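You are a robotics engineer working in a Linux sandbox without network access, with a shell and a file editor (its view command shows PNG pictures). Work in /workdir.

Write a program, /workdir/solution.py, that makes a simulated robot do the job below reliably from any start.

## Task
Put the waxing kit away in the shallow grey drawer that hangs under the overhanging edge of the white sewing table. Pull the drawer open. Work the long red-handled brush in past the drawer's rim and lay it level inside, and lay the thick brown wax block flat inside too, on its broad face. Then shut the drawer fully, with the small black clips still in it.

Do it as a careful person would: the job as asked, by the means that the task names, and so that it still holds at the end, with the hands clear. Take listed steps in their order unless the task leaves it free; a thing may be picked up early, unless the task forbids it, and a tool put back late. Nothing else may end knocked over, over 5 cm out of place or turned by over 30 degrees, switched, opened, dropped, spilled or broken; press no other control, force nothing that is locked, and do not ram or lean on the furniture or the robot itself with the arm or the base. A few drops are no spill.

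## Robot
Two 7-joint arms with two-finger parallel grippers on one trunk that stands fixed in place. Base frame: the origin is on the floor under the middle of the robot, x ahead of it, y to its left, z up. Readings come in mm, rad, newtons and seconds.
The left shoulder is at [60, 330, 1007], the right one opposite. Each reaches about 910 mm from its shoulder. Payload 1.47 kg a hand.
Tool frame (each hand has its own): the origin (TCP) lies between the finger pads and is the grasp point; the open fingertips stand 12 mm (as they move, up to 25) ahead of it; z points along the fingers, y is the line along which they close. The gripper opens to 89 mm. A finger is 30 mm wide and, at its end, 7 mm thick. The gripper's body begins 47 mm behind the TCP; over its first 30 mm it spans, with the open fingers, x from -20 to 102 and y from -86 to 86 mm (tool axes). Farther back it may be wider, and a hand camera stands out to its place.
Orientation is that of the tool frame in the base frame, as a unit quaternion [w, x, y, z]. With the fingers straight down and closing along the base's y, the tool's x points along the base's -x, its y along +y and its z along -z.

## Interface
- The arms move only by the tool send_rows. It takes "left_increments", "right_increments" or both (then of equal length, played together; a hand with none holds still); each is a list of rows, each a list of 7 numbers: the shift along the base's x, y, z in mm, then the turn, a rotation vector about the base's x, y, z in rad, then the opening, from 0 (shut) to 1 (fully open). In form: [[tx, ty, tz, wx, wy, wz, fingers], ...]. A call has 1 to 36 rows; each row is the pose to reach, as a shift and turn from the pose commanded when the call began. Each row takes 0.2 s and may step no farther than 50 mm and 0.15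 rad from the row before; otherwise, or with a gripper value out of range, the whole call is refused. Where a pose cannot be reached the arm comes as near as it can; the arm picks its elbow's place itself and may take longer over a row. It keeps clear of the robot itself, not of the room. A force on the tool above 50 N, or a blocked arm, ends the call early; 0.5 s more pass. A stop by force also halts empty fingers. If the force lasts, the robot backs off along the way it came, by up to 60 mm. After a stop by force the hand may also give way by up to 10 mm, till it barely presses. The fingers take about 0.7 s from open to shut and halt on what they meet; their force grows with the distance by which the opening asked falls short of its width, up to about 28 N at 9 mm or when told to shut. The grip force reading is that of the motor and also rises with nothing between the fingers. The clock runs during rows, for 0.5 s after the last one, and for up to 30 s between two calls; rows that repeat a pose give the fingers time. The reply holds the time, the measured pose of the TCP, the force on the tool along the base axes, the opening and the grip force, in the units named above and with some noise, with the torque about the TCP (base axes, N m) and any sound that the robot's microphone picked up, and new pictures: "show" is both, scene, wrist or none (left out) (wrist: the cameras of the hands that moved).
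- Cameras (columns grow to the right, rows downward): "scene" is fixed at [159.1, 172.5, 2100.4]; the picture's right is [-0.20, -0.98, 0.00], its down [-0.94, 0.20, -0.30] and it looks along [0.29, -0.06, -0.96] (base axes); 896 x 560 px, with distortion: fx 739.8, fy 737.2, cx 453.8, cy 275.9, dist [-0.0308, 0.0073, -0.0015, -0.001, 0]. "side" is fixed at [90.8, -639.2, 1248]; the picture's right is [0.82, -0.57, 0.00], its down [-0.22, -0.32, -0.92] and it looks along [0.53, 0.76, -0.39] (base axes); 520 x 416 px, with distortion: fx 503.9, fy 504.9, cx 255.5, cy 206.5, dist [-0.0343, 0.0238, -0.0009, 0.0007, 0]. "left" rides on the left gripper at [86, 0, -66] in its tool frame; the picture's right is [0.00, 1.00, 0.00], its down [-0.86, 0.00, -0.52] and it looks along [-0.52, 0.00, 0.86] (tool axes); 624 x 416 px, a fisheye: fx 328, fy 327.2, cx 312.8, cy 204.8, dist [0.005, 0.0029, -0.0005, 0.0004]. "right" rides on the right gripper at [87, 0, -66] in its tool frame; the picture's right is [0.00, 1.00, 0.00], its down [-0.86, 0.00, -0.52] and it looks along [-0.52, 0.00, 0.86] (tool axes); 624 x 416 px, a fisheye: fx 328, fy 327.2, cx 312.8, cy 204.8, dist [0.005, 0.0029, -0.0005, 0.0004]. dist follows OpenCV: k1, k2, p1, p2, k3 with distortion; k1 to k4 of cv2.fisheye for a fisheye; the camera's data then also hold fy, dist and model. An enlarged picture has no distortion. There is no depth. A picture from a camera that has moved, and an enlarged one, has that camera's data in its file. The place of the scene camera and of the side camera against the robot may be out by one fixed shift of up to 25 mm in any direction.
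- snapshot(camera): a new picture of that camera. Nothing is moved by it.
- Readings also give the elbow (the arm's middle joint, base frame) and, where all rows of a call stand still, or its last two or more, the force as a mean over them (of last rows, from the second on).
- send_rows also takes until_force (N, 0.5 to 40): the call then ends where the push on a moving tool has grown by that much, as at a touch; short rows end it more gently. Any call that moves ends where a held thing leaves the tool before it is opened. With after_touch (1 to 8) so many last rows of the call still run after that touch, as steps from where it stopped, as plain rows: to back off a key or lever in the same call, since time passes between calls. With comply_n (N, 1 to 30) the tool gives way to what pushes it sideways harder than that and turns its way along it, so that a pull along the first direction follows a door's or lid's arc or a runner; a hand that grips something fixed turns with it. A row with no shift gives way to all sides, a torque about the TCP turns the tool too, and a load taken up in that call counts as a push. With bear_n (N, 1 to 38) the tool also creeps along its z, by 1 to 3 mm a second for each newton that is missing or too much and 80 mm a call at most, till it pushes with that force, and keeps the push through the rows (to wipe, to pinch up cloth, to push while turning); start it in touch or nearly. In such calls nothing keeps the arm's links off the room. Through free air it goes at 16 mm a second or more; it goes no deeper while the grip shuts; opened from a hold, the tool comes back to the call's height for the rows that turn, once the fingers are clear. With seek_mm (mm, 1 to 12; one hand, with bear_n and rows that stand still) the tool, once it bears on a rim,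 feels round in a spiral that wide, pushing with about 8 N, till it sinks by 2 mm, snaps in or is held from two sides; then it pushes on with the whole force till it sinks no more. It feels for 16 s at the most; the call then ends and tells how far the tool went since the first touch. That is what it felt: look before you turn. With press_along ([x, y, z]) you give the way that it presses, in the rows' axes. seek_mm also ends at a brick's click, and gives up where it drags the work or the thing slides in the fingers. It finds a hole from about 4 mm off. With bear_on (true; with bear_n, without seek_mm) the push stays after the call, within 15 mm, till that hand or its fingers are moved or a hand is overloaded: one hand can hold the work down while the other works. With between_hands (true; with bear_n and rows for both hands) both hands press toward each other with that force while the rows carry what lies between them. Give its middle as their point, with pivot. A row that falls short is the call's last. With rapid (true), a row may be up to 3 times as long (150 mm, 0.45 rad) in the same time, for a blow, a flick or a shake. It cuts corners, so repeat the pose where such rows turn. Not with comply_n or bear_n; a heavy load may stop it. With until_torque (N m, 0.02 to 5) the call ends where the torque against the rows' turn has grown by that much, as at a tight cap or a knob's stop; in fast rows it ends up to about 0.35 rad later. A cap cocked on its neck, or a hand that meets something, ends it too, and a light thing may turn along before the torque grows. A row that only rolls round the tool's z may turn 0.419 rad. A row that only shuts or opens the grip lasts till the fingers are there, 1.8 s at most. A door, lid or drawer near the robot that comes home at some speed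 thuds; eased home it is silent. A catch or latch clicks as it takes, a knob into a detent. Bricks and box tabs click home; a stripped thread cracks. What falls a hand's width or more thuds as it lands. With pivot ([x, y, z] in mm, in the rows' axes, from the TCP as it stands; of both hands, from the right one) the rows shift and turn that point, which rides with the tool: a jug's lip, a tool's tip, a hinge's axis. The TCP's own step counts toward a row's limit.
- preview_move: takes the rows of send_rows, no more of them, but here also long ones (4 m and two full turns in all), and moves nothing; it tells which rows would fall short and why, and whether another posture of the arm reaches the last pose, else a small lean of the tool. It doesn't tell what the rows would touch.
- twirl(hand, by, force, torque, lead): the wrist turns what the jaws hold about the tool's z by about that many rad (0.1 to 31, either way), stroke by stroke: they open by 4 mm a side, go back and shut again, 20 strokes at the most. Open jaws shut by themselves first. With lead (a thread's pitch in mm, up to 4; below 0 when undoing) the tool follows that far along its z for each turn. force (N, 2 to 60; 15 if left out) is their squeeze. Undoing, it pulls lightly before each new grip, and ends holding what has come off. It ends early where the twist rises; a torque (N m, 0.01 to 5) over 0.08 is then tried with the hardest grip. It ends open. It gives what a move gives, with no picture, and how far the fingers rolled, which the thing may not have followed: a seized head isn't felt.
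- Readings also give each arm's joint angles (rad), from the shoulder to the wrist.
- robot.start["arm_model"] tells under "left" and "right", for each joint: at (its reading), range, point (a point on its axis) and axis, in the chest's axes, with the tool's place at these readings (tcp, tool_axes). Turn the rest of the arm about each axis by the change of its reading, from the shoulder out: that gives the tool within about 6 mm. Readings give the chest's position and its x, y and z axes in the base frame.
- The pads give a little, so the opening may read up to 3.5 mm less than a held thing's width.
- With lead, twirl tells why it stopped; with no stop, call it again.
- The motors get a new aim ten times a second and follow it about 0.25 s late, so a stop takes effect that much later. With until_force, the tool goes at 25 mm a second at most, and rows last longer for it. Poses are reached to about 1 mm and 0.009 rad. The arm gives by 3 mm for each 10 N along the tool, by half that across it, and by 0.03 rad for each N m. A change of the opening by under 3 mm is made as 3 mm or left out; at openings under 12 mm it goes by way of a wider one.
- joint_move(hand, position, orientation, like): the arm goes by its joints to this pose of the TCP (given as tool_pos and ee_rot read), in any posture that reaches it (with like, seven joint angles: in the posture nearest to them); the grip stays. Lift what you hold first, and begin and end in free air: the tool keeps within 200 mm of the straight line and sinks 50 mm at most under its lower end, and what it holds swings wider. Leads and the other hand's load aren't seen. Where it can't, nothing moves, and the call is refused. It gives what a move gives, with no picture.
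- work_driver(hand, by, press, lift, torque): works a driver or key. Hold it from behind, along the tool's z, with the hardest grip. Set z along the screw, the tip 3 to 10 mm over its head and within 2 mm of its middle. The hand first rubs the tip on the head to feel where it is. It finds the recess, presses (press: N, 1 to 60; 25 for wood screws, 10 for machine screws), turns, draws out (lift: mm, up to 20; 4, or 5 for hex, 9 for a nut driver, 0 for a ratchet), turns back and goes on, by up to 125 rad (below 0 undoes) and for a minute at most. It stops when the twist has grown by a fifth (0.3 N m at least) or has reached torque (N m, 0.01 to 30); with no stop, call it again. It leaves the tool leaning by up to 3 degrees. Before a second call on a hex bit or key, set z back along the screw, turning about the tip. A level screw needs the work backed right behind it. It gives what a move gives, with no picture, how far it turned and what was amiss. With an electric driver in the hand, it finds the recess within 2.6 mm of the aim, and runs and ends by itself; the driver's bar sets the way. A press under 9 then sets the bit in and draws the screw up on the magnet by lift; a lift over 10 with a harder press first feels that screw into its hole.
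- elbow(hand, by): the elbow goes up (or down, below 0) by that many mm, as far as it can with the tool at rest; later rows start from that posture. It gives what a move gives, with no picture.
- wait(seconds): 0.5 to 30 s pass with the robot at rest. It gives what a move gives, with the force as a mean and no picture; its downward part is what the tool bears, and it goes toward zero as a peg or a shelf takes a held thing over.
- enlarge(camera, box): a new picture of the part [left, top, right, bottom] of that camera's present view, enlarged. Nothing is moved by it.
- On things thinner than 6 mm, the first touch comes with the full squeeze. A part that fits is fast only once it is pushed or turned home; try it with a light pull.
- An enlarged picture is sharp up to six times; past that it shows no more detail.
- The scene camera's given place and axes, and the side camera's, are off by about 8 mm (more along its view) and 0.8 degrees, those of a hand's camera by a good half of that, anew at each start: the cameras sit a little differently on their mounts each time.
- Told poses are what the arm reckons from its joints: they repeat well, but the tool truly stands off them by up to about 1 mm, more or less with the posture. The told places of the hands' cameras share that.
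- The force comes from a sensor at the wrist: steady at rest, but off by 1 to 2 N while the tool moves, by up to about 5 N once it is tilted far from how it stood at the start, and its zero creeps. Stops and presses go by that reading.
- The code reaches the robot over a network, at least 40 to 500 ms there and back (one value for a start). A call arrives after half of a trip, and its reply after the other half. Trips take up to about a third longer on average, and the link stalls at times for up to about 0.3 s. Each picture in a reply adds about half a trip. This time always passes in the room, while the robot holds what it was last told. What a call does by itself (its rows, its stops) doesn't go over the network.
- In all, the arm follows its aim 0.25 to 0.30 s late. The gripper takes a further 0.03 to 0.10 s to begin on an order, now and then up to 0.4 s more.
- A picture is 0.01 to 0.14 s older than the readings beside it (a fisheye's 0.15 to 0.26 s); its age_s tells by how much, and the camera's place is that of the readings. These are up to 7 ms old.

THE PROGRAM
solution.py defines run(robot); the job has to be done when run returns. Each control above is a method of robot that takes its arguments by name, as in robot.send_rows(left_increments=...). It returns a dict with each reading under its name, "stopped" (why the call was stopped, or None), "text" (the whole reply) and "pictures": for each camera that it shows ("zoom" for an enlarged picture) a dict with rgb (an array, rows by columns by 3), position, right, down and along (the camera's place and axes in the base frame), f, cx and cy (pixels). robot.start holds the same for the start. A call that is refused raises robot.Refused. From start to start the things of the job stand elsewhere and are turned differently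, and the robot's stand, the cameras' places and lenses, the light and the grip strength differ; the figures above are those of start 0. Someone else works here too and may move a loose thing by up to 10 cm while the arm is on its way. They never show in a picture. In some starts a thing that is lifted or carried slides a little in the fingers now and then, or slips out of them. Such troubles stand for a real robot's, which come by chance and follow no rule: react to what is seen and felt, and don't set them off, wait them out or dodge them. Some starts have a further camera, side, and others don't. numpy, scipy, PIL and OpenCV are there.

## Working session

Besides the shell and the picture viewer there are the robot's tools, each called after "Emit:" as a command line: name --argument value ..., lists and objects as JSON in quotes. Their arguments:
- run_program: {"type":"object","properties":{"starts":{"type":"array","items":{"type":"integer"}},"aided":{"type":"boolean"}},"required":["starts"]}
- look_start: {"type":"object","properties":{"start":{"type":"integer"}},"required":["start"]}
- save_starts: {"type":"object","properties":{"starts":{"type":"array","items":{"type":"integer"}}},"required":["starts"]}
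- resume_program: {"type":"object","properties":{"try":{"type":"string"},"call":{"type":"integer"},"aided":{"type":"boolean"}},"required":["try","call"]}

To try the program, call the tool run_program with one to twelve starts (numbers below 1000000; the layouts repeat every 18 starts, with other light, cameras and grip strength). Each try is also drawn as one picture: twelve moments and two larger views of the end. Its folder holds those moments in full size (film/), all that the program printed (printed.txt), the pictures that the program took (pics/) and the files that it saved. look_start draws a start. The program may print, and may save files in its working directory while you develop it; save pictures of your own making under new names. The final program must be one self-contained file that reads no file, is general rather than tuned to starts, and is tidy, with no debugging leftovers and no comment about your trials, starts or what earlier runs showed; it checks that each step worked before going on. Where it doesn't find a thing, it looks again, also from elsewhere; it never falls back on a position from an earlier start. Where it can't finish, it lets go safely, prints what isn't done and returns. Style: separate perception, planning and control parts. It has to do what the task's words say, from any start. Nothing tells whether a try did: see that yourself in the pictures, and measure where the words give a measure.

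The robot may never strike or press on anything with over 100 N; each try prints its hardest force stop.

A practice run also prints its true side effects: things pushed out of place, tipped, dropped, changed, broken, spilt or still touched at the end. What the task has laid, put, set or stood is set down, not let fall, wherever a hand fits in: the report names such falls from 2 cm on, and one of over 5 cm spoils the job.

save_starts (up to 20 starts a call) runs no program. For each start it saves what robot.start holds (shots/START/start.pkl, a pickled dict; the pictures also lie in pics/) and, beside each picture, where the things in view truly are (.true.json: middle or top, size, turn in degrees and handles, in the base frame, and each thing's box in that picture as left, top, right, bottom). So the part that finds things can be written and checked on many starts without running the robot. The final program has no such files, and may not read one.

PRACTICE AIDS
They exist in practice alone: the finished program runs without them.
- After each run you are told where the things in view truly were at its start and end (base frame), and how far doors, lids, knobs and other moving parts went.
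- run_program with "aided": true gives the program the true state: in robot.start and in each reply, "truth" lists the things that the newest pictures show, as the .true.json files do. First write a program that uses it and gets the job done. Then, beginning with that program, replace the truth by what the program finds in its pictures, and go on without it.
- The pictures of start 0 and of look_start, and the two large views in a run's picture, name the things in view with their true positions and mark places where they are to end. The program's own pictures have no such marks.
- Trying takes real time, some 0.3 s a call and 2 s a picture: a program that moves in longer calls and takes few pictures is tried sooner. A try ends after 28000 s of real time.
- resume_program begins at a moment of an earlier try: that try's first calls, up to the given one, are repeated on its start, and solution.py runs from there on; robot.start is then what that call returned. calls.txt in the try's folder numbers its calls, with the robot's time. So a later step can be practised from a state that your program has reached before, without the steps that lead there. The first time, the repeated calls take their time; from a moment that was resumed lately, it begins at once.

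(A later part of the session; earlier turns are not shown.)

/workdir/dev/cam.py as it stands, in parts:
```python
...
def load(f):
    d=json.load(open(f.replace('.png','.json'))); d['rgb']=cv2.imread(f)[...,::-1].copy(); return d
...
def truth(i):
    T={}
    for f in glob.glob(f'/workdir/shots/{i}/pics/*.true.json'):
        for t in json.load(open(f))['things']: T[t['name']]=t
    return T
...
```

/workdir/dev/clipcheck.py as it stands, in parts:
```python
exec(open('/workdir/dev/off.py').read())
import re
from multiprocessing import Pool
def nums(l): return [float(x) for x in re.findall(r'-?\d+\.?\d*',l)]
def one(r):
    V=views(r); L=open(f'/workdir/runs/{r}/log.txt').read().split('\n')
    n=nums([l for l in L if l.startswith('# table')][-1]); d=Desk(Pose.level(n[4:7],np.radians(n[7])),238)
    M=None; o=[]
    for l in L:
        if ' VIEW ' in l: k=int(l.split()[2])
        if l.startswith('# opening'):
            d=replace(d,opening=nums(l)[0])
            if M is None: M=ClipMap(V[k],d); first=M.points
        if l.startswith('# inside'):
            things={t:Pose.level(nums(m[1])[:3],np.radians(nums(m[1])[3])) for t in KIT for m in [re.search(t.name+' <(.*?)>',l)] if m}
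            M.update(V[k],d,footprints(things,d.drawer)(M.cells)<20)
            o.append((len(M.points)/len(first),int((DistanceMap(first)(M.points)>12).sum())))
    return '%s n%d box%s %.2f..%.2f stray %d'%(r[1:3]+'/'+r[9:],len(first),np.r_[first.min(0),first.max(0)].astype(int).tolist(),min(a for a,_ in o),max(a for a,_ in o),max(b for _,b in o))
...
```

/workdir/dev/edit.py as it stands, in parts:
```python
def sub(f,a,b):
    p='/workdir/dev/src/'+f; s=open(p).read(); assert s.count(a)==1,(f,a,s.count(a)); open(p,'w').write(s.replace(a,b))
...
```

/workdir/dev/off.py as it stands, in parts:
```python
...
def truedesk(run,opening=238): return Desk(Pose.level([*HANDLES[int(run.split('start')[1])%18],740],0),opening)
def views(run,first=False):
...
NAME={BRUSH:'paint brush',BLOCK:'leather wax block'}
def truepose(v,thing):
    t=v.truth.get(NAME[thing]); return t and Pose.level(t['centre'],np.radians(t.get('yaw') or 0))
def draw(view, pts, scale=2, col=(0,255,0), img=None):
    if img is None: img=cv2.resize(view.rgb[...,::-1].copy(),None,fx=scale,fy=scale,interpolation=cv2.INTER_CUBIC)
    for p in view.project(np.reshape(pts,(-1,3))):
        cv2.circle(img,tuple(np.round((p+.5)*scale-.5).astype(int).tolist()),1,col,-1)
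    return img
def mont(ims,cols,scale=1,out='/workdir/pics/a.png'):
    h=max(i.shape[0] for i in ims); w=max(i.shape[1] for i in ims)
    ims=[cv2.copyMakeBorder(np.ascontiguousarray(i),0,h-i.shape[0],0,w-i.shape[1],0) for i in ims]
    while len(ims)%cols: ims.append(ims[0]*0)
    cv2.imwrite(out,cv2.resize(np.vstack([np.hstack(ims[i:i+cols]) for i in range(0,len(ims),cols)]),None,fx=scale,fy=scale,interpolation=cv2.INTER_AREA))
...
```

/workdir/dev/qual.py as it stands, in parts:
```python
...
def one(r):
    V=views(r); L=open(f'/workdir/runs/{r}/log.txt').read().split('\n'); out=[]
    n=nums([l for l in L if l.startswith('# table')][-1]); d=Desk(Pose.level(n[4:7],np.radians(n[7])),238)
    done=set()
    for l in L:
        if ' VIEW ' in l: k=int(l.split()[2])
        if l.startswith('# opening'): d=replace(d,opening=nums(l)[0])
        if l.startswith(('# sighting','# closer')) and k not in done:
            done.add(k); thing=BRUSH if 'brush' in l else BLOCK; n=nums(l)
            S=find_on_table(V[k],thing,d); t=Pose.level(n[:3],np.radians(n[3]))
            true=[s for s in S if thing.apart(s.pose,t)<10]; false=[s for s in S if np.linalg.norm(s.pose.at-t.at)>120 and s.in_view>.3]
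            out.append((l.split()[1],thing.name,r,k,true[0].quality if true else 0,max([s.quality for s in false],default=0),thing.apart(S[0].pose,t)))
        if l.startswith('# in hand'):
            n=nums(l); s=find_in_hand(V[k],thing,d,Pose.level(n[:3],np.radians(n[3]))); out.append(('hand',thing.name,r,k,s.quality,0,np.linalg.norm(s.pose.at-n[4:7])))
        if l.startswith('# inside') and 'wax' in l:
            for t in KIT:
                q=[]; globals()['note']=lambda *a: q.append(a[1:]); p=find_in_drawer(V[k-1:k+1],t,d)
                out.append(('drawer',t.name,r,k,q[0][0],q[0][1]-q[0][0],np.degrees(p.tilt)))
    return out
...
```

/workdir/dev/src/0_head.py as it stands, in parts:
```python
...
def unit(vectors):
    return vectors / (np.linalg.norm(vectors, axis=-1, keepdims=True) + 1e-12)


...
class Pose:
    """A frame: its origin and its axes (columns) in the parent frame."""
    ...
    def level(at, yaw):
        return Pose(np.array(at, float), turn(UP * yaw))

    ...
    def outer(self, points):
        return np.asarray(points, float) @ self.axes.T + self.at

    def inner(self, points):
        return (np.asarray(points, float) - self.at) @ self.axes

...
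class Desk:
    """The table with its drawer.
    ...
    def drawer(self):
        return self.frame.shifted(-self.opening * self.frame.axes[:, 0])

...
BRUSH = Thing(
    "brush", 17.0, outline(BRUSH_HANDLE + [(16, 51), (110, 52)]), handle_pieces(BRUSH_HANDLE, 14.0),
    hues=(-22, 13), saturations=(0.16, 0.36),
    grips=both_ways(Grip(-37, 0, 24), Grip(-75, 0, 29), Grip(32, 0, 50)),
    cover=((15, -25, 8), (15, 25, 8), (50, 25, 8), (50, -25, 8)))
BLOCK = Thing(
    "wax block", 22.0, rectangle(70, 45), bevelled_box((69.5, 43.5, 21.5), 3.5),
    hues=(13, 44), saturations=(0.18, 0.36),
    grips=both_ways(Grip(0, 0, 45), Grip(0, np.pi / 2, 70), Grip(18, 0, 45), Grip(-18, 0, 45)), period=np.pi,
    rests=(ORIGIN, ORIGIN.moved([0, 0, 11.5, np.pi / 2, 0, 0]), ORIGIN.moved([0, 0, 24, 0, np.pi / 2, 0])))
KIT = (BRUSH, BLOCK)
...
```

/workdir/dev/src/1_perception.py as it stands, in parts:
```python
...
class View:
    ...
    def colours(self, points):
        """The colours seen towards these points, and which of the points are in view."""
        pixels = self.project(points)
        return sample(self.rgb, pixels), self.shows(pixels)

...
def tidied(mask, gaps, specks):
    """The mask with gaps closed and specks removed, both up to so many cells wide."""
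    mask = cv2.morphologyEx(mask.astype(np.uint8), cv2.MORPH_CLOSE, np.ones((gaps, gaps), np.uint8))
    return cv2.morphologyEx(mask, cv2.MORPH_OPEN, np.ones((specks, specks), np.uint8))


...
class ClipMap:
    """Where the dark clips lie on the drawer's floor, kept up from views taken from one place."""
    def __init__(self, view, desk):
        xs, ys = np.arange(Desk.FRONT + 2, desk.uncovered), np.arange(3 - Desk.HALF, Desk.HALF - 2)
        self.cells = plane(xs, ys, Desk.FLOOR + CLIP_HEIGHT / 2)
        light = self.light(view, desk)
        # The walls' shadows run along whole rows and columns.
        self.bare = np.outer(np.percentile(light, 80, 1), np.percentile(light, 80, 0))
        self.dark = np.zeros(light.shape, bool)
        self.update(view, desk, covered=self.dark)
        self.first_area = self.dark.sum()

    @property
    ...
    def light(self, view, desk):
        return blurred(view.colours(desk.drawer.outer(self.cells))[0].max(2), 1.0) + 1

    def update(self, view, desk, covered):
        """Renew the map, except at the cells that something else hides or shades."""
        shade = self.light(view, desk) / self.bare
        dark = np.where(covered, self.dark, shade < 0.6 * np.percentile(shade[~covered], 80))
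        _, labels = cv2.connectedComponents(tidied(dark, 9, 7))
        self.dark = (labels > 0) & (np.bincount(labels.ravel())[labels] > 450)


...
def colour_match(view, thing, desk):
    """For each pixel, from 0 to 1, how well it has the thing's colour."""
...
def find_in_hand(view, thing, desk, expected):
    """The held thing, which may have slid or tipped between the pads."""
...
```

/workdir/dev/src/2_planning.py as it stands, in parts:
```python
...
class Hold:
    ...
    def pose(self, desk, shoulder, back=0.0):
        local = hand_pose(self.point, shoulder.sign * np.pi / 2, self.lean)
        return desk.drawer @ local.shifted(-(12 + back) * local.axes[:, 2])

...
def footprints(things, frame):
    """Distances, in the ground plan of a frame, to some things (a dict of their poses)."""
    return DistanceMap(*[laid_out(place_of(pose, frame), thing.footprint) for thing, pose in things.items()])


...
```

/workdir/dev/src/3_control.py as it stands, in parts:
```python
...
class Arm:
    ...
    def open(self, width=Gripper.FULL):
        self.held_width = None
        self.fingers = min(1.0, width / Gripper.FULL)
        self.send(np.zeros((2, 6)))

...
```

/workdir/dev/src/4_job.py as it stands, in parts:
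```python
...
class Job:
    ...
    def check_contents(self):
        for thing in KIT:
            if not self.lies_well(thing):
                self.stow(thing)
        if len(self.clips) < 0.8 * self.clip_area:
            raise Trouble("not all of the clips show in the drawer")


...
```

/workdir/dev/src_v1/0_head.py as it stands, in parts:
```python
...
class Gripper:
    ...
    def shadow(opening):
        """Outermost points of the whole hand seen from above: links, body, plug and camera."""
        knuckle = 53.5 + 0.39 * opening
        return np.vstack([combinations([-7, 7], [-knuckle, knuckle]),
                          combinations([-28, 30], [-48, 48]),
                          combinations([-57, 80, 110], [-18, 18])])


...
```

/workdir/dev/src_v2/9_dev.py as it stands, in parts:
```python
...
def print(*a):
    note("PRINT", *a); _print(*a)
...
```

```bash
cd /workdir && cat > /tmp/t.py <<'E'
exec(open('/workdir/dev/off.py').read())
import re
def nums(l): return [float(x) for x in re.findall(r'-?\d+\.?\d*',l)]
r='017_start24'
V=views(r); L=open(f'/workdir/runs/{r}/log.txt').read().split('\n')
n=nums([l for l in L if l.startswith('# table')][-1]); d=Desk(Pose.level(n[4:7],np.radians(n[7])),238)
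M=None; ims=[]
for l in L:
    if ' VIEW ' in l: k=int(l.split()[2])
    if l.startswith('# opening'):
        d=replace(d,opening=nums(l)[0])
        if M is None: M=ClipMap(V[k],d)
    if l.startswith('# inside') and len(ims)<8:
        things={t:Pose.level(nums(m[1])[:3],np.radians(nums(m[1])[3])) for t in KIT for m in [re.search(t.name+' <(.*?)>',l)] if m}
        M.update(V[k],d,footprints(things,d.drawer)(M.cells)<20)
        im=np.ascontiguousarray(V[k].colours(d.drawer.outer(M.cells))[0].astype(np.uint8)[...,::-1])
        cv2.drawContours(im,cv2.findContours(M.dark.astype(np.uint8),cv2.RETR_LIST,cv2.CHAIN_APPROX_NONE)[0],-1,(0,255,0),1); ims.append(im); print(round(M.dark.sum()/M.first_area,2),end=' ')
mont(ims,4)
E
python3 /tmp/t.py
```

```text
1.0 0.97 0.95 1.1 0.96 0.98 0.95 0.77 
```

View /workdir/pics/a.png

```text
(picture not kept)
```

```bash
cd /workdir && cat > /tmp/t.py <<'E'
exec(open('/workdir/dev/off.py').read())
import re
def nums(l): return [float(x) for x in re.findall(r'-?\d+\.?\d*',l)]
S=[]
for r in sorted(os.path.basename(p) for p in glob.glob('/workdir/runs/01[2-9]_*')):
    V=views(r); L=open(f'/workdir/runs/{r}/log.txt').read().split('\n')
    n=nums([l for l in L if l.startswith('# table')][-1]); d=Desk(Pose.level(n[4:7],np.radians(n[7])),238)
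    for l in L:
        if ' VIEW ' in l: k=int(l.split()[2])
        if l.startswith('# opening'): d=replace(d,opening=nums(l)[0]); break
    M=ClipMap(V[k],d); sh=M.light(V[k],d)/M.bare; sh/=np.percentile(sh,80)
    loc=truedesk(r,d.opening).drawer.inner(d.drawer.outer(M.cells))
    T=[(np.abs(Pose.level([150,y,0],np.radians(a)).inner(loc))[...,:2]<[14,17]).all(-1) for y,a in ((20,-100),(-22,-83),(-64,-85),(-106,-91))]
    S.append((r,sh,T,loc))
pickle.dump(S,open('/tmp/S.pkl','wb'))
print(len(S),'palest clip medians',sorted([(round(float(max(np.median(sh[t]) for t in T)),2),r[4:]) for r,sh,T,_ in S])[-6:])
for th in (.6,.66,.7,.74,.78):
    cov=[];box=[]
    for r,sh,T,loc in S:
        _,lab=cv2.connectedComponents(tidied(sh<th,9,7)); dark=(lab>0)&(np.bincount(lab.ravel())[lab]>450)
        cov.append(min(dark[t].mean() for t in T)); box.append(np.r_[loc[dark].min(0)[:2],loc[dark].max(0)[:2]])
    box=np.array(box); print(th,'cover',np.sort(cov)[:4],'median box',np.median(box,0),'worst',box[:,:2].min(0),box[:,2:].max(0))
E
python3 /tmp/t.py
```

```text
38 palest clip medians [(0.51, 'start110'), (0.51, 'start4'), (0.52, 'start106'), (0.56, 'start24'), (0.59, 'start24'), (0.6, 'start24')]
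0.6 cover [0.8  0.89 0.92 0.93] median box [ 128.96 -125.03  169.56   36.92] worst [ 126.46 -130.93] [171.97  39.55]
0.66 cover [0.93 0.93 0.94 0.95] median box [ 128.66 -126.72  170.23   37.61] worst [  44.75 -142.9 ] [172.51 144.38]
0.7 cover [0.93 0.94 0.95 0.95] median box [ 127.84 -131.76  170.65   37.99] worst [  43.7  -142.95] [262.8  146.45]
0.74 cover [0.94 0.94 0.96 0.96] median box [ 127.34 -136.63  171.25   38.51] worst [  43.7  -142.95] [264.95 146.45]
0.78 cover [0.94 0.95 0.96 0.96] median box [  45.98 -137.7   172.54  143.4 ] worst [  43.7  -144.93] [264.95 146.45]
```

```bash
cd /workdir && cat > /tmp/t.py <<'E'
exec(open('/workdir/dev/off.py').read())
S=pickle.load(open('/tmp/S.pkl','rb'))
for hi,lo,m in ((.7,.56,20),(.72,.56,20),(.72,.56,30),(.76,.56,30),(.8,.56,30)):
    cov=[];box=[]
    for r,sh,T,loc in S:
        prior=np.zeros(sh.shape,bool); prior[m:-m,m:-m]=True
        _,lab=cv2.connectedComponents(tidied(sh<np.where(prior,hi,lo),9,7)); dark=(lab>0)&(np.bincount(lab.ravel())[lab]>450)
        cov.append(min(dark[t].mean() for t in T)); box.append(np.r_[loc[dark].min(0)[:2],loc[dark].max(0)[:2]])
    box=np.array(box); print(hi,lo,m,'cover',np.sort(cov)[:4],'median box',np.median(box,0),'worst',box[:,:2].min(0),box[:,2:].max(0))
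E
python3 /tmp/t.py
cat > /tmp/t2.py <<'E'
exec(open('/workdir/dev/edit.py').read())
H,PE,PL,C,J='0_head.py','1_perception.py','2_planning.py','3_control.py','4_job.py'
sub(PE,'''        self.dark = np.zeros(light.shape, bool)
        self.update(view, desk, covered=self.dark)
''','''        self.dark = np.zeros(light.shape, bool)
        self.dark[30:-30, 30:-30] = True      # at first, clips may be anywhere outside the dim corners
        self.update(view, desk, covered=np.zeros(light.shape, bool))
''')
sub(PE,'''        dark = np.where(covered, self.dark, shade < 0.6 * np.percentile(shade[~covered], 80))
''','''        # Where a clip is not expected, it takes more to tell one from a shadow.
        limit = np.where(self.dark, 0.72, 0.56) * np.percentile(shade[~covered], 80)
        dark = np.where(covered, self.dark, shade < limit)
''')
sub(J,"        if len(self.clips) < 0.8 * self.clip_area:\n","        if not self.clips.all_there:\n")
E
python3 /tmp/t2.py && dev/build.sh && python3 dev/clipcheck.py 014 018 019 017_start24; grep -n "clip_area\|find_clips\|updated_clips\|PLACES" solution.py; python3 -m pyflakes solution.py 2>&1 | head
```

```text
0.7 0.56 20 cover [0.93 0.94 0.95 0.95] median box [ 128.   -124.94  170.65   37.67] worst [ 125.52 -127.8 ] [172.97  40.05]
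0.72 0.56 20 cover [0.94 0.94 0.95 0.95] median box [ 127.92 -125.14  171.07   37.74] worst [ 125.39 -127.8 ] [242.86 123.01]
0.72 0.56 30 cover [0.88 0.9  0.93 0.93] median box [ 127.92 -124.34  171.07   37.69] worst [ 125.39 -127.3 ] [172.97  41.03]
0.76 0.56 30 cover [0.89 0.91 0.93 0.93] median box [ 127.83 -124.34  171.63   38.14] worst [ 125.16 -127.3 ] [232.93 112.99]
0.8 0.56 30 cover [0.89 0.92 0.94 0.94] median box [ 127.   -124.34  172.5    38.69] worst [ 124.38 -127.3 ] [233.8  113.78]
14/100 n6446 box[131, -122, 174, 41] 1.00..1.00 stray 0
14/101 n6200 box[129, -126, 171, 36] 1.00..1.00 stray 0
14/102 n5994 box[126, -123, 168, 38] 0.99..1.00 stray 0
14/103 n6338 box[129, -126, 171, 36] 0.99..1.00 stray 0
14/104 n6175 box[128, -124, 170, 37] 0.99..1.00 stray 0
14/105 n6365 box[128, -126, 170, 39] 0.99..1.00 stray 0
14/106 n6067 box[128, -125, 170, 37] 0.99..1.00 stray 0
14/107 n6249 box[130, -122, 172, 39] 1.00..1.00 stray 0
14/108 n6229 box[128, -124, 173, 38] 0.99..1.00 stray 0
14/109 n6004 box[128, -118, 172, 42] 1.00..1.05 stray 0
14/110 n6033 box[127, -121, 170, 40] 0.98..1.00 stray 0
14/111 n6168 box[130, -124, 172, 38] 0.99..1.00 stray 0
17/24 n5696 box[127, -118, 170, 36] 0.97..1.00 stray 0
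18/24 n5627 box[127, -116, 170, 37] 0.98..1.00 stray 0
18/6 n6169 box[128, -126, 171, 37] 0.97..1.00 stray 0
19/24 n5667 box[126, -117, 170, 38] 1.00..1.00 stray 0
19/6 n6162 box[129, -127, 171, 36] 0.99..1.00 stray 0
python3.13: No module named pyflakes
```

Emit:
run_program --starts '[112,113,114,115,116,117,2014,2017,2018,2024,2031,2033]'

```text
start 112: the program ran to its end; ended at 256 s after 97 calls; force stops 0; side effects: none; picture: runs/020_start112/film.png
truly, at the start (base frame, mm): sewing table drawer middle [710.0, -50.0, 727.0], slid to 0.0 (shut 0.0, open 240.0); paint brush middle [709.0, -304.0, 828.0], turned -50.0 degrees; leather wax block middle [618.0, 121.0, 831.0], turned -81.0 degrees; draw cord job card middle [752.0, -233.0, 820.0], turned -84.0 degrees; rubber stamp middle [770.0, 0.0, 859.0], turned -90.0 degrees; ink pad middle [775.0, -100.0, 828.0], turned -90.0 degrees
truly, at the end (base frame, mm): sewing table drawer middle [710.0, -50.0, 727.0], slid to -0.0 (shut 0.0, open 240.0); paint brush middle [656.0, -21.0, 720.0], turned -102.0 degrees; leather wax block middle [742.0, 27.0, 723.0], turned -130.0 degrees; ink pad middle [775.0, -100.0, 828.0], turned -90.0 degrees; rubber stamp middle [770.0, 0.0, 859.0], turned -90.0 degrees; draw cord job card middle [752.0, -233.0, 820.0], turned -84.0 degrees; leather tab job card middle [775.0, -372.0, 820.0], turned -98.0 degrees
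truly, parts that move: sewing table drawer slides from 0 (shut) to 240 (open) mm: 0 at the start, 0 to 237.7 on the way, -0 at the end
Done

start 113: the program ran to its end; ended at 360 s after 127 calls; force stops 0; side effects: none; picture: runs/020_start113/film.png
truly, at the start (base frame, mm): sewing table drawer middle [760.0, -50.0, 727.0], slid to 0.0 (shut 0.0, open 240.0); paint brush middle [684.0, -219.0, 828.0], turned -89.0 degrees; leather wax block middle [778.0, 123.0, 831.0], turned -121.0 degrees
truly, at the end (base frame, mm): sewing table drawer middle [760.0, -50.0, 727.0], slid to 0.0 (shut 0.0, open 240.0); paint brush middle [802.0, -21.0, 720.0], turned -75.0 degrees; leather wax block middle [691.0, -105.0, 723.0], turned 97.0 degrees; ink pad middle [825.0, -100.0, 828.0], turned -90.0 degrees; rubber stamp middle [820.0, 0.0, 859.0], turned -90.0 degrees; draw cord job card middle [802.0, -233.0, 820.0], turned -84.0 degrees; leather tab job card middle [825.0, -372.0, 820.0], turned -98.0 degrees
truly, parts that move: sewing table drawer slides from 0 (shut) to 240 (open) mm: 0 at the start, 0 to 238.3 on the way, 0 at the end; right buckle barb slides from 0 (shut) to 4 (open) mm: -0 at the start, -0 to -0 on the way, -0 at the end; left buckle barb slides from 0 (shut) to 4 (open) mm: -0 at the start, -0 to -0 on the way, -0 at the end
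Setback: what the right hand held has left the fingers
Done

start 114: the program ran to its end; ended at 339 s after 122 calls; force stops 0; side effects: none; picture: runs/020_start114/film.png
truly, at the start (base frame, mm): sewing table drawer middle [660.0, -100.0, 727.0], slid to 0.0 (shut 0.0, open 240.0); paint brush middle [616.0, -391.0, 828.0], turned 76.0 degrees; leather wax block middle [627.0, 210.0, 831.0], turned -20.0 degrees; draw cord job card middle [702.0, -283.0, 820.0], turned -84.0 degrees; ink pad middle [725.0, -150.0, 828.0], turned -90.0 degrees; rubber stamp middle [720.0, -50.0, 859.0], turned -90.0 degrees; leather tab job card middle [725.0, -422.0, 820.0], turned -98.0 degrees; steel dee ring middle [856.0, -354.0, 826.0], turned -65.0 degrees; steel dee ring middle [851.0, -395.0, 826.0], turned 80.0 degrees
truly, at the end (base frame, mm): sewing table drawer middle [660.0, -100.0, 727.0], slid to 0.0 (shut 0.0, open 240.0); paint brush middle [604.0, -76.0, 720.0], turned -102.0 degrees; leather wax block middle [696.0, -24.0, 723.0], turned -135.0 degrees; ink pad middle [725.0, -150.0, 828.0], turned -90.0 degrees; rubber stamp middle [720.0, -50.0, 859.0], turned -90.0 degrees; draw cord job card middle [702.0, -283.0, 820.0], turned -84.0 degrees; leather tab job card middle [725.0, -422.0, 820.0], turned -98.0 degrees
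truly, parts that move: sewing table drawer slides from 0 (shut) to 240 (open) mm: 0 at the start, 0 to 238.3 on the way, 0 at the end; digital scale tare button slides from 0 (shut) to 2 (open) mm: -0 at the start, -0 to -0 on the way, -0 at the end
Setback: what the right hand held has left the fingers
Done

start 115: the program ran to its end; ended at 283 s after 97 calls; force stops 0; side effects: none; picture: runs/020_start115/film.png
truly, at the start (base frame, mm): sewing table drawer middle [710.0, -100.0, 727.0], slid to 0.0 (shut 0.0, open 240.0); paint brush middle [639.0, -178.0, 828.0], turned -99.0 degrees; leather wax block middle [705.0, 131.0, 831.0], turned 148.0 degrees; rubber stamp middle [770.0, -50.0, 859.0], turned -90.0 degrees
truly, at the end (base frame, mm): sewing table drawer middle [710.0, -100.0, 727.0], slid to -0.0 (shut 0.0, open 240.0); paint brush middle [656.0, -73.0, 720.0], turned -102.0 degrees; leather wax block middle [745.0, -21.0, 723.0], turned 45.0 degrees; ink pad middle [775.0, -150.0, 828.0], turned -90.0 degrees; rubber stamp middle [770.0, -50.0, 859.0], turned -90.0 degrees; draw cord job card middle [752.0, -283.0, 820.0], turned -84.0 degrees; leather tab job card middle [775.0, -422.0, 820.0], turned -98.0 degrees
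truly, parts that move: sewing table drawer slides from 0 (shut) to 240 (open) mm: 0 at the start, 0 to 238.5 on the way, -0 at the end; right buckle barb slides from 0 (shut) to 4 (open) mm: -0 at the start, -0 to -0 on the way, -0 at the end
Done

start 116: the program ran to its end; ended at 269 s after 100 calls; force stops 0; side effects: none; picture: runs/020_start116/film.png
truly, at the start (base frame, mm): sewing table drawer middle [760.0, 0.0, 727.0], slid to 0.0 (shut 0.0, open 240.0); paint brush middle [679.0, -170.0, 828.0], turned 76.0 degrees; leather wax block middle [832.0, 232.0, 831.0], turned -162.0 degrees; draw cord job card middle [802.0, -183.0, 820.0], turned -84.0 degrees
truly, at the end (base frame, mm): sewing table drawer middle [760.0, 0.0, 727.0], slid to -0.0 (shut 0.0, open 240.0); paint brush middle [703.0, 27.0, 720.0], turned -102.0 degrees; leather wax block middle [791.0, 85.0, 723.0], turned -133.0 degrees; ink pad middle [825.0, -50.0, 828.0], turned -90.0 degrees; rubber stamp middle [820.0, 50.0, 859.0], turned -90.0 degrees; draw cord job card middle [802.0, -183.0, 820.0], turned -84.0 degrees; leather tab job card middle [825.0, -322.0, 820.0], turned -98.0 degrees
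truly, parts that move: sewing table drawer slides from 0 (shut) to 240 (open) mm: 0 at the start, 0 to 238.6 on the way, -0 at the end; right buckle barb slides from 0 (shut) to 4 (open) mm: -0 at the start, -0 to -0 on the way, -0 at the end; left buckle barb slides from 0 (shut) to 4 (open) mm: -0 at the start, -0 to -0 on the way, -0 at the end
Done

start 117: the program ran to its end; ended at 300 s after 108 calls; force stops 0; side effects: none; picture: runs/020_start117/film.png
truly, at the start (base frame, mm): sewing table drawer middle [710.0, -50.0, 727.0], slid to 0.0 (shut 0.0, open 240.0); paint brush middle [650.0, -151.0, 828.0], turned 90.0 degrees; leather wax block middle [659.0, 192.0, 831.0], turned -141.0 degrees; rubber stamp middle [770.0, 0.0, 859.0], turned -90.0 degrees
truly, at the end (base frame, mm): sewing table drawer middle [710.0, -50.0, 727.0], slid to 0.0 (shut 0.0, open 240.0); paint brush middle [654.0, -23.0, 720.0], turned -102.0 degrees; leather wax block middle [740.0, 33.0, 723.0], turned -125.0 degrees; ink pad middle [775.0, -100.0, 828.0], turned -90.0 degrees; rubber stamp middle [770.0, 0.0, 859.0], turned -90.0 degrees; draw cord job card middle [752.0, -233.0, 820.0], turned -84.0 degrees; leather tab job card middle [775.0, -372.0, 820.0], turned -98.0 degrees
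truly, parts that move: sewing table drawer slides from 0 (shut) to 240 (open) mm: 0 at the start, 0 to 237.9 on the way, 0 at the end; left buckle barb slides from 0 (shut) to 4 (open) mm: -0 at the start, -0 to -0 on the way, -0 at the end
Done

start 2014: the program ran to its end; ended at 278 s after 115 calls; force stops 0; side effects: none; picture: runs/020_start2014/film.png
truly, at the start (base frame, mm): sewing table drawer middle [560.0, 0.0, 727.0], slid to 0.0 (shut 0.0, open 240.0); paint brush middle [508.0, -275.0, 828.0], turned -112.0 degrees; leather wax block middle [669.0, 315.0, 831.0], turned -138.0 degrees; draw cord job card middle [602.0, -183.0, 820.0], turned -84.0 degrees; ink pad middle [625.0, -50.0, 828.0], turned -90.0 degrees; leather tab job card middle [625.0, -322.0, 820.0], turned -98.0 degrees; rubber stamp middle [620.0, 50.0, 859.0], turned -90.0 degrees; steel dee ring middle [756.0, -254.0, 826.0], turned -65.0 degrees; steel dee ring middle [751.0, -295.0, 826.0], turned 80.0 degrees; sponge middle [785.0, -165.0, 836.0]; steel dee ring middle [754.0, -337.0, 826.0], turned -160.0 degrees; dee ring tray middle [775.0, -295.0, 831.0], turned -90.0 degrees; steel dee ring middle [796.0, -253.0, 826.0], turned 20.0 degrees; buckle tongue middle [806.0, -65.0, 826.0], turned -90.0 degrees; steel dee ring middle [799.0, -296.0, 826.0], turned -105.0 degrees; buckle tongue middle [801.0, -5.0, 826.0], turned -90.0 degrees
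truly, at the end (base frame, mm): sewing table drawer middle [560.0, 0.0, 727.0], slid to -0.0 (shut 0.0, open 240.0); paint brush middle [504.0, 26.0, 720.0], turned -103.0 degrees; leather wax block middle [588.0, 84.0, 723.0], turned -130.0 degrees; ink pad middle [625.0, -50.0, 828.0], turned -90.0 degrees; rubber stamp middle [620.0, 50.0, 859.0], turned -90.0 degrees; draw cord job card middle [602.0, -183.0, 820.0], turned -84.0 degrees; leather tab job card middle [625.0, -322.0, 820.0], turned -98.0 degrees
truly, parts that move: sewing table drawer slides from 0 (shut) to 240 (open) mm: 0 at the start, 0 to 231.6 on the way, -0 at the end; left buckle barb slides from 0 (shut) to 4 (open) mm: -0 at the start, -0 to -0 on the way, -0 at the end
Done

start 2017: the program ran to its end; ended at 244 s after 96 calls; force stops 0; side effects: none; picture: runs/020_start2017/film.png
truly, at the start (base frame, mm): sewing table drawer middle [760.0, -100.0, 727.0], slid to 0.0 (shut 0.0, open 240.0); paint brush middle [664.0, -222.0, 828.0], turned -86.0 degrees; leather wax block middle [683.0, 51.0, 831.0], turned -29.0 degrees
truly, at the end (base frame, mm): sewing table drawer middle [760.0, -100.0, 727.0], slid to 0.0 (shut 0.0, open 240.0); paint brush middle [805.0, -72.0, 720.0], turned -72.0 degrees; leather wax block middle [701.0, -34.0, 723.0], turned 15.0 degrees; ink pad middle [825.0, -150.0, 828.0], turned -90.0 degrees; rubber stamp middle [820.0, -50.0, 859.0], turned -90.0 degrees; draw cord job card middle [802.0, -283.0, 820.0], turned -84.0 degrees; leather tab job card middle [825.0, -422.0, 820.0], turned -98.0 degrees
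truly, parts that move: sewing table drawer slides from 0 (shut) to 240 (open) mm: 0 at the start, 0 to 237.8 on the way, 0 at the end; right buckle barb slides from 0 (shut) to 4 (open) mm: -0 at the start, -0 to -0 on the way, -0 at the end
Done

start 2018: the program ran to its end; ended at 288 s after 100 calls; force stops 0; side effects: none; picture: runs/020_start2018/film.png
truly, at the start (base frame, mm): sewing table drawer middle [710.0, -50.0, 727.0], slid to 0.0 (shut 0.0, open 240.0); paint brush middle [709.0, -300.0, 829.0], turned 4.0 degrees; leather wax block middle [705.0, 260.0, 831.0], turned -8.0 degrees; draw cord job card middle [752.0, -233.0, 820.0], turned -84.0 degrees; ink pad middle [775.0, -100.0, 828.0], turned -90.0 degrees; rubber stamp middle [770.0, 0.0, 859.0], turned -90.0 degrees
truly, at the end (base frame, mm): sewing table drawer middle [710.0, -50.0, 727.0], slid to 0.0 (shut 0.0, open 240.0); paint brush middle [657.0, -19.0, 720.0], turned -102.0 degrees; leather wax block middle [740.0, 27.0, 723.0], turned -125.0 degrees; ink pad middle [775.0, -100.0, 828.0], turned -90.0 degrees; rubber stamp middle [770.0, 0.0, 859.0], turned -90.0 degrees; draw cord job card middle [752.0, -233.0, 820.0], turned -84.0 degrees; leather tab job card middle [775.0, -372.0, 820.0], turned -98.0 degrees
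truly, parts that move: sewing table drawer slides from 0 (shut) to 240 (open) mm: 0 at the start, 0 to 237.2 on the way, 0 at the end; right buckle barb slides from 0 (shut) to 4 (open) mm: -0 at the start, -0 to -0 on the way, -0 at the end
Done

start 2024: the program ran to its end; ended at 289 s after 99 calls; force stops 0; side effects: none; picture: runs/020_start2024/film.png
truly, at the start (base frame, mm): sewing table drawer middle [760.0, 0.0, 727.0], slid to 0.0 (shut 0.0, open 240.0); paint brush middle [679.0, -170.0, 828.0], turned 76.0 degrees; leather wax block middle [832.0, 232.0, 831.0], turned -162.0 degrees
truly, at the end (base frame, mm): sewing table drawer middle [760.0, 0.0, 727.0], slid to -0.0 (shut 0.0, open 240.0); paint brush middle [703.0, 24.0, 720.0], turned -101.0 degrees; leather wax block middle [785.0, 86.0, 723.0], turned -140.0 degrees; ink pad middle [825.0, -50.0, 828.0], turned -90.0 degrees; rubber stamp middle [820.0, 50.0, 859.0], turned -90.0 degrees; draw cord job card middle [802.0, -183.0, 820.0], turned -84.0 degrees; leather tab job card middle [825.0, -322.0, 820.0], turned -98.0 degrees
truly, parts that move: sewing table drawer slides from 0 (shut) to 240 (open) mm: 0 at the start, 0 to 238.8 on the way, -0 at the end; right buckle barb slides from 0 (shut) to 4 (open) mm: -0 at the start, -0 to -0 on the way, -0 at the end; left buckle barb slides from 0 (shut) to 4 (open) mm: -0 at the start, -0 to -0 on the way, -0 at the end
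Done

start 2031: the program ran to its end; ended at 254 s after 97 calls; force stops 0; side effects: none; picture: runs/020_start2031/film.png
truly, at the start (base frame, mm): sewing table drawer middle [710.0, -50.0, 727.0], slid to 0.0 (shut 0.0, open 240.0); paint brush middle [642.0, -106.0, 828.0], turned -79.0 degrees; leather wax block middle [708.0, 156.0, 831.0], turned -83.0 degrees; draw cord job card middle [752.0, -233.0, 820.0], turned -84.0 degrees; ink pad middle [775.0, -100.0, 828.0], turned -90.0 degrees; rubber stamp middle [770.0, 0.0, 859.0], turned -90.0 degrees
truly, at the end (base frame, mm): sewing table drawer middle [710.0, -50.0, 727.0], slid to 0.0 (shut 0.0, open 240.0); paint brush middle [654.0, -23.0, 720.0], turned -102.0 degrees; leather wax block middle [743.0, 36.0, 723.0], turned -126.0 degrees; ink pad middle [775.0, -100.0, 828.0], turned -90.0 degrees; rubber stamp middle [770.0, 0.0, 859.0], turned -90.0 degrees; draw cord job card middle [752.0, -233.0, 820.0], turned -84.0 degrees
truly, parts that move: sewing table drawer slides from 0 (shut) to 240 (open) mm: 0 at the start, 0 to 238.2 on the way, 0 at the end; left buckle barb slides from 0 (shut) to 4 (open) mm: -0 at the start, -0 to -0 on the way, -0 at the end
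Done

start 2033: the program ran to its end; ended at 294 s after 99 calls; force stops 0; side effects: none; picture: runs/020_start2033/film.png
truly, at the start (base frame, mm): sewing table drawer middle [660.0, 0.0, 727.0], slid to 0.0 (shut 0.0, open 240.0); paint brush middle [579.0, -49.0, 828.0], turned 99.0 degrees; leather wax block middle [569.0, 281.0, 831.0], turned -169.0 degrees; rubber stamp middle [720.0, 50.0, 859.0], turned -90.0 degrees; ink pad middle [725.0, -50.0, 828.0], turned -90.0 degrees; draw cord job card middle [702.0, -183.0, 820.0], turned -84.0 degrees
truly, at the end (base frame, mm): sewing table drawer middle [660.0, 0.0, 727.0], slid to -0.0 (shut 0.0, open 240.0); paint brush middle [605.0, 25.0, 720.0], turned -103.0 degrees; leather wax block middle [691.0, 77.0, 723.0], turned 50.0 degrees; ink pad middle [725.0, -50.0, 828.0], turned -90.0 degrees; rubber stamp middle [720.0, 50.0, 859.0], turned -90.0 degrees; draw cord job card middle [702.0, -183.0, 820.0], turned -84.0 degrees; leather tab job card middle [725.0, -322.0, 820.0], turned -98.0 degrees
truly, parts that move: sewing table drawer slides from 0 (shut) to 240 (open) mm: 0 at the start, 0 to 237.8 on the way, -0 at the end; right buckle barb slides from 0 (shut) to 4 (open) mm: -0 at the start, -0 to -0 on the way, -0 at the end
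Done
```

```bash
cd /workdir && python3 dev/sum.py 020 | sed 's/ o23[0-9][-+][0-9.]*//g; s/Setback: what the \(left\|right\) hand held has left the fingers/SLIP/g'
```

```text
112 desk(-0.4 0.1 0.8 @-0.1) c6439 G(-37 0 w24 p0) h(0 1 1 t0 q0.97) m6 z1.1 q0.88/0.90 c99 G(0 0 w45 p0) h(5 6 -6 t6 q0.92) m12 z1.1 q0.89/0.90 q0.95/0.95 c99 o0+0.5 Done
113 desk(-0.1 -3.2 -0.5 @-0.2) c6247 G(-37 180 w24 p0) G(-37 180 w24 p0) SLIP c99 G(-37 180 w24 p0) h(-0 -4 -0 t3 q0.81) m6 z-0.7 q0.90/0.92 c99 G(0 90 w70 p15) h(-0 0 -4 t3 q0.97) m13 z9.2 q0.91/0.92 q0.92/0.94 c99 o0-0.5 Done
114 desk(-1.8 -3.0 0.9 @-0.0) c5619 G(-37 0 w24 p0) SLIP c97 G(-37 0 w24 p0) h(0 2 0 t0 q0.91) m7 z1.1 q0.89/0.91 c98 G(0 0 w45 p0) G(0 0 w45 p0) h(-2 5 -7 t5 q0.70) m10 z4.4 q0.90/0.90 q0.93/0.94 c97 o0-0.5 Done
115 desk(-0.3 1.1 0.8 @0.3) c6161 G(-37 0 w24 p0) h(0 2 0 t1 q0.94) m6 z1.1 q0.89/0.90 c99 G(0 0 w45 p0) h(-2 3 -5 t4 q0.80) m10 z1.2 q0.89/0.90 q0.95/0.95 c99 o0+0.0 Done
116 desk(-1.0 -1.7 0.5 @-0.1) c6571 G(-37 0 w24 p0) h(0 2 0 t0 q0.96) m6 z1.5 q0.89/0.90 c99 G(0 180 w45 p22) h(-1 -1 -2 t4 q0.92) m12 z0.5 q0.89/0.90 q0.95/0.96 c98 o0-0.5 Done
117 desk(-0.4 -0.1 0.8 @0.1) c5826 G(-37 0 w24 p0) G(-37 0 w24 p0) h(1 3 -1 t4 q0.95) m5 z5.2 q0.91/0.91 c100 G(0 0 w45 p0) h(1 1 -2 t2 q0.95) m11 z1.1 q0.91/0.91 q0.93/0.92 c100 o0-1.5 Done
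2014 desk(-1.6 -1.5 0.1 @-0.1) c5153 G(-37 0 w24 p0) h(0 2 1 t1 q0.93) m6 z1.1 q0.89/0.91 c97 G(0 0 w45 p0) h(-1 -1 -0 t0 q0.95) m9 z1.0 q0.90/0.92 q0.93/0.94 c98 o0-2.0 Done
2017 desk(-0.7 -1.6 0.1 @0.1) c6322 G(-37 0 w24 p0) h(-1 3 3 t0 q0.96) m5 z0.7 q0.89/0.91 c100 G(0 0 w45 p0) h(2 1 2 t2 q0.94) m12 z1.2 q0.88/0.90 q0.93/0.94 c99 o0-1.5 Done
2018 desk(-0.1 -0.1 0.3 @-0.1) c6424 G(-37 180 w24 p0) h(-1 -4 -2 t6 q0.84) m6 z-1.1 q0.88/0.90 c98 G(0 0 w45 p0) h(-2 3 -4 t4 q0.90) m10 z1.2 q0.88/0.89 q0.95/0.95 c98 o0-0.5 Done
2024 desk(0.9 -1.5 -1.0 @-0.4) c6584 G(-37 0 w24 p0) h(0 2 3 t1 q0.96) m5 z1.2 q0.83/0.87 c99 G(0 180 w45 p22) h(1 1 2 t1 q0.96) m12 z1.1 q0.83/0.87 q0.93/0.95 c99 o0+0.0 Done
2031 desk(-0.6 0.7 1.5 @0.4) c6385 G(-37 0 w24 p0) h(0 1 0 t0 q0.94) m6 z1.0 q0.89/0.89 c99 G(0 0 w45 p0) h(3 4 -6 t4 q0.92) m12 z1.4 q0.89/0.89 q0.95/0.95 c99 o0-0.5 Done
2033 desk(-0.1 -0.0 0.3 @-0.1) c5910 G(-37 0 w24 p0) h(1 4 1 t0 q0.89) m6 z0.8 q0.89/0.91 c100 G(0 0 w45 p0) h(-2 4 -6 t8 q0.78) m10 z1.3 q0.90/0.91 q0.94/0.94 c99 o0+0.5 Done
```

```bash
cd /workdir && cat > dev/inhand.py <<'E'
exec(open('/workdir/dev/off.py').read())
import re
def nums(l): return [float(x) for x in re.findall(r'-?\d+\.?\d*',l)]
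def cases(pat):
  for r in sorted(os.path.basename(p) for p in glob.glob('/workdir/runs/'+pat)):
    V=views(r); L=open(f'/workdir/runs/{r}/log.txt').read().split('\n'); d=truedesk(r)
    for l in L:
        if ' VIEW ' in l: k=int(l.split()[2])
        if l.startswith('# closer'): thing=BRUSH if 'brush' in l else BLOCK
        if l.startswith('# in hand'):
            n=nums(l); yield r,V[k],d,thing,Pose.level(n[:3],np.radians(n[3]))
if __name__=='__main__':
  for r,v,d,thing,e in cases('01[23]_*'):
    t=truepose(v,thing)
    if t and thing is BLOCK:
        s=find_in_hand(v,thing,d,e); x=unit(v.tool.axes[:,0]*[1,1,0])
        print(r[9:],'true slide %.0f %.0f t%s'%((t.at-e.at)@x,(t.at-e.at)[2],v.truth[NAME[thing]].get('tilt')),'| seen %.0f %.0f t%.0f q%.2f'%((s.pose.at-e.at)@x,(s.pose.at-e.at)[2],np.degrees(s.pose.tilt),s.quality))
  ims=[]
  for s in (112,114,2033):
    r,v,d,thing,e=list(cases(f'020_start{s}'))[-1]; f=find_in_hand(v,thing,d,e)
    ims+=[draw(v,f.pose.outer(thing.coloured[0]),scale=1),np.repeat((colour_match(v,thing,d)*v.clear*255).astype(np.uint8)[...,None],3,2)]
  mont(ims,2,0.8)
E
python3 dev/inhand.py; grep -m1 "# clips" runs/020_start2014/log.txt
```

```text
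1 true slide -1 0 t0 | seen 1 2 t0 q0.90
2 true slide -0 -0 t0 | seen -1 -2 t4 q0.86
3 true slide -0 0 t0 | seen 0 1 t1 q0.94
4 true slide -3 -2 t0 | seen -4 -3 t1 q0.81
5 true slide 1 -3 t1 | seen 0 -4 t2 q0.90
7 true slide 0 -1 t0 | seen -1 -1 t1 q0.93
9 true slide -0 -3 t0 | seen 1 -1 t0 q0.95
0 true slide -4 0 t1 | seen 1 3 t1 q0.89
11 true slide 2 -0 t0 | seen 1 0 t0 q0.96
12 true slide -3 -0 t0 | seen -4 -4 t3 q0.92
13 true slide 2 -0 t0 | seen 1 -1 t2 q0.88
14 true slide -2 -1 t0 | seen -3 -4 t2 q0.94
15 true slide 1 -0 t0 | seen 1 -1 t1 q0.91
17 true slide -0 -5 t1 | seen -5 -10 t4 q0.91
6 true slide 0 -0 t1 | seen -1 -1 t1 q0.95
# clips 5153 (128.00 -117.00) (170.00 37.00)
```

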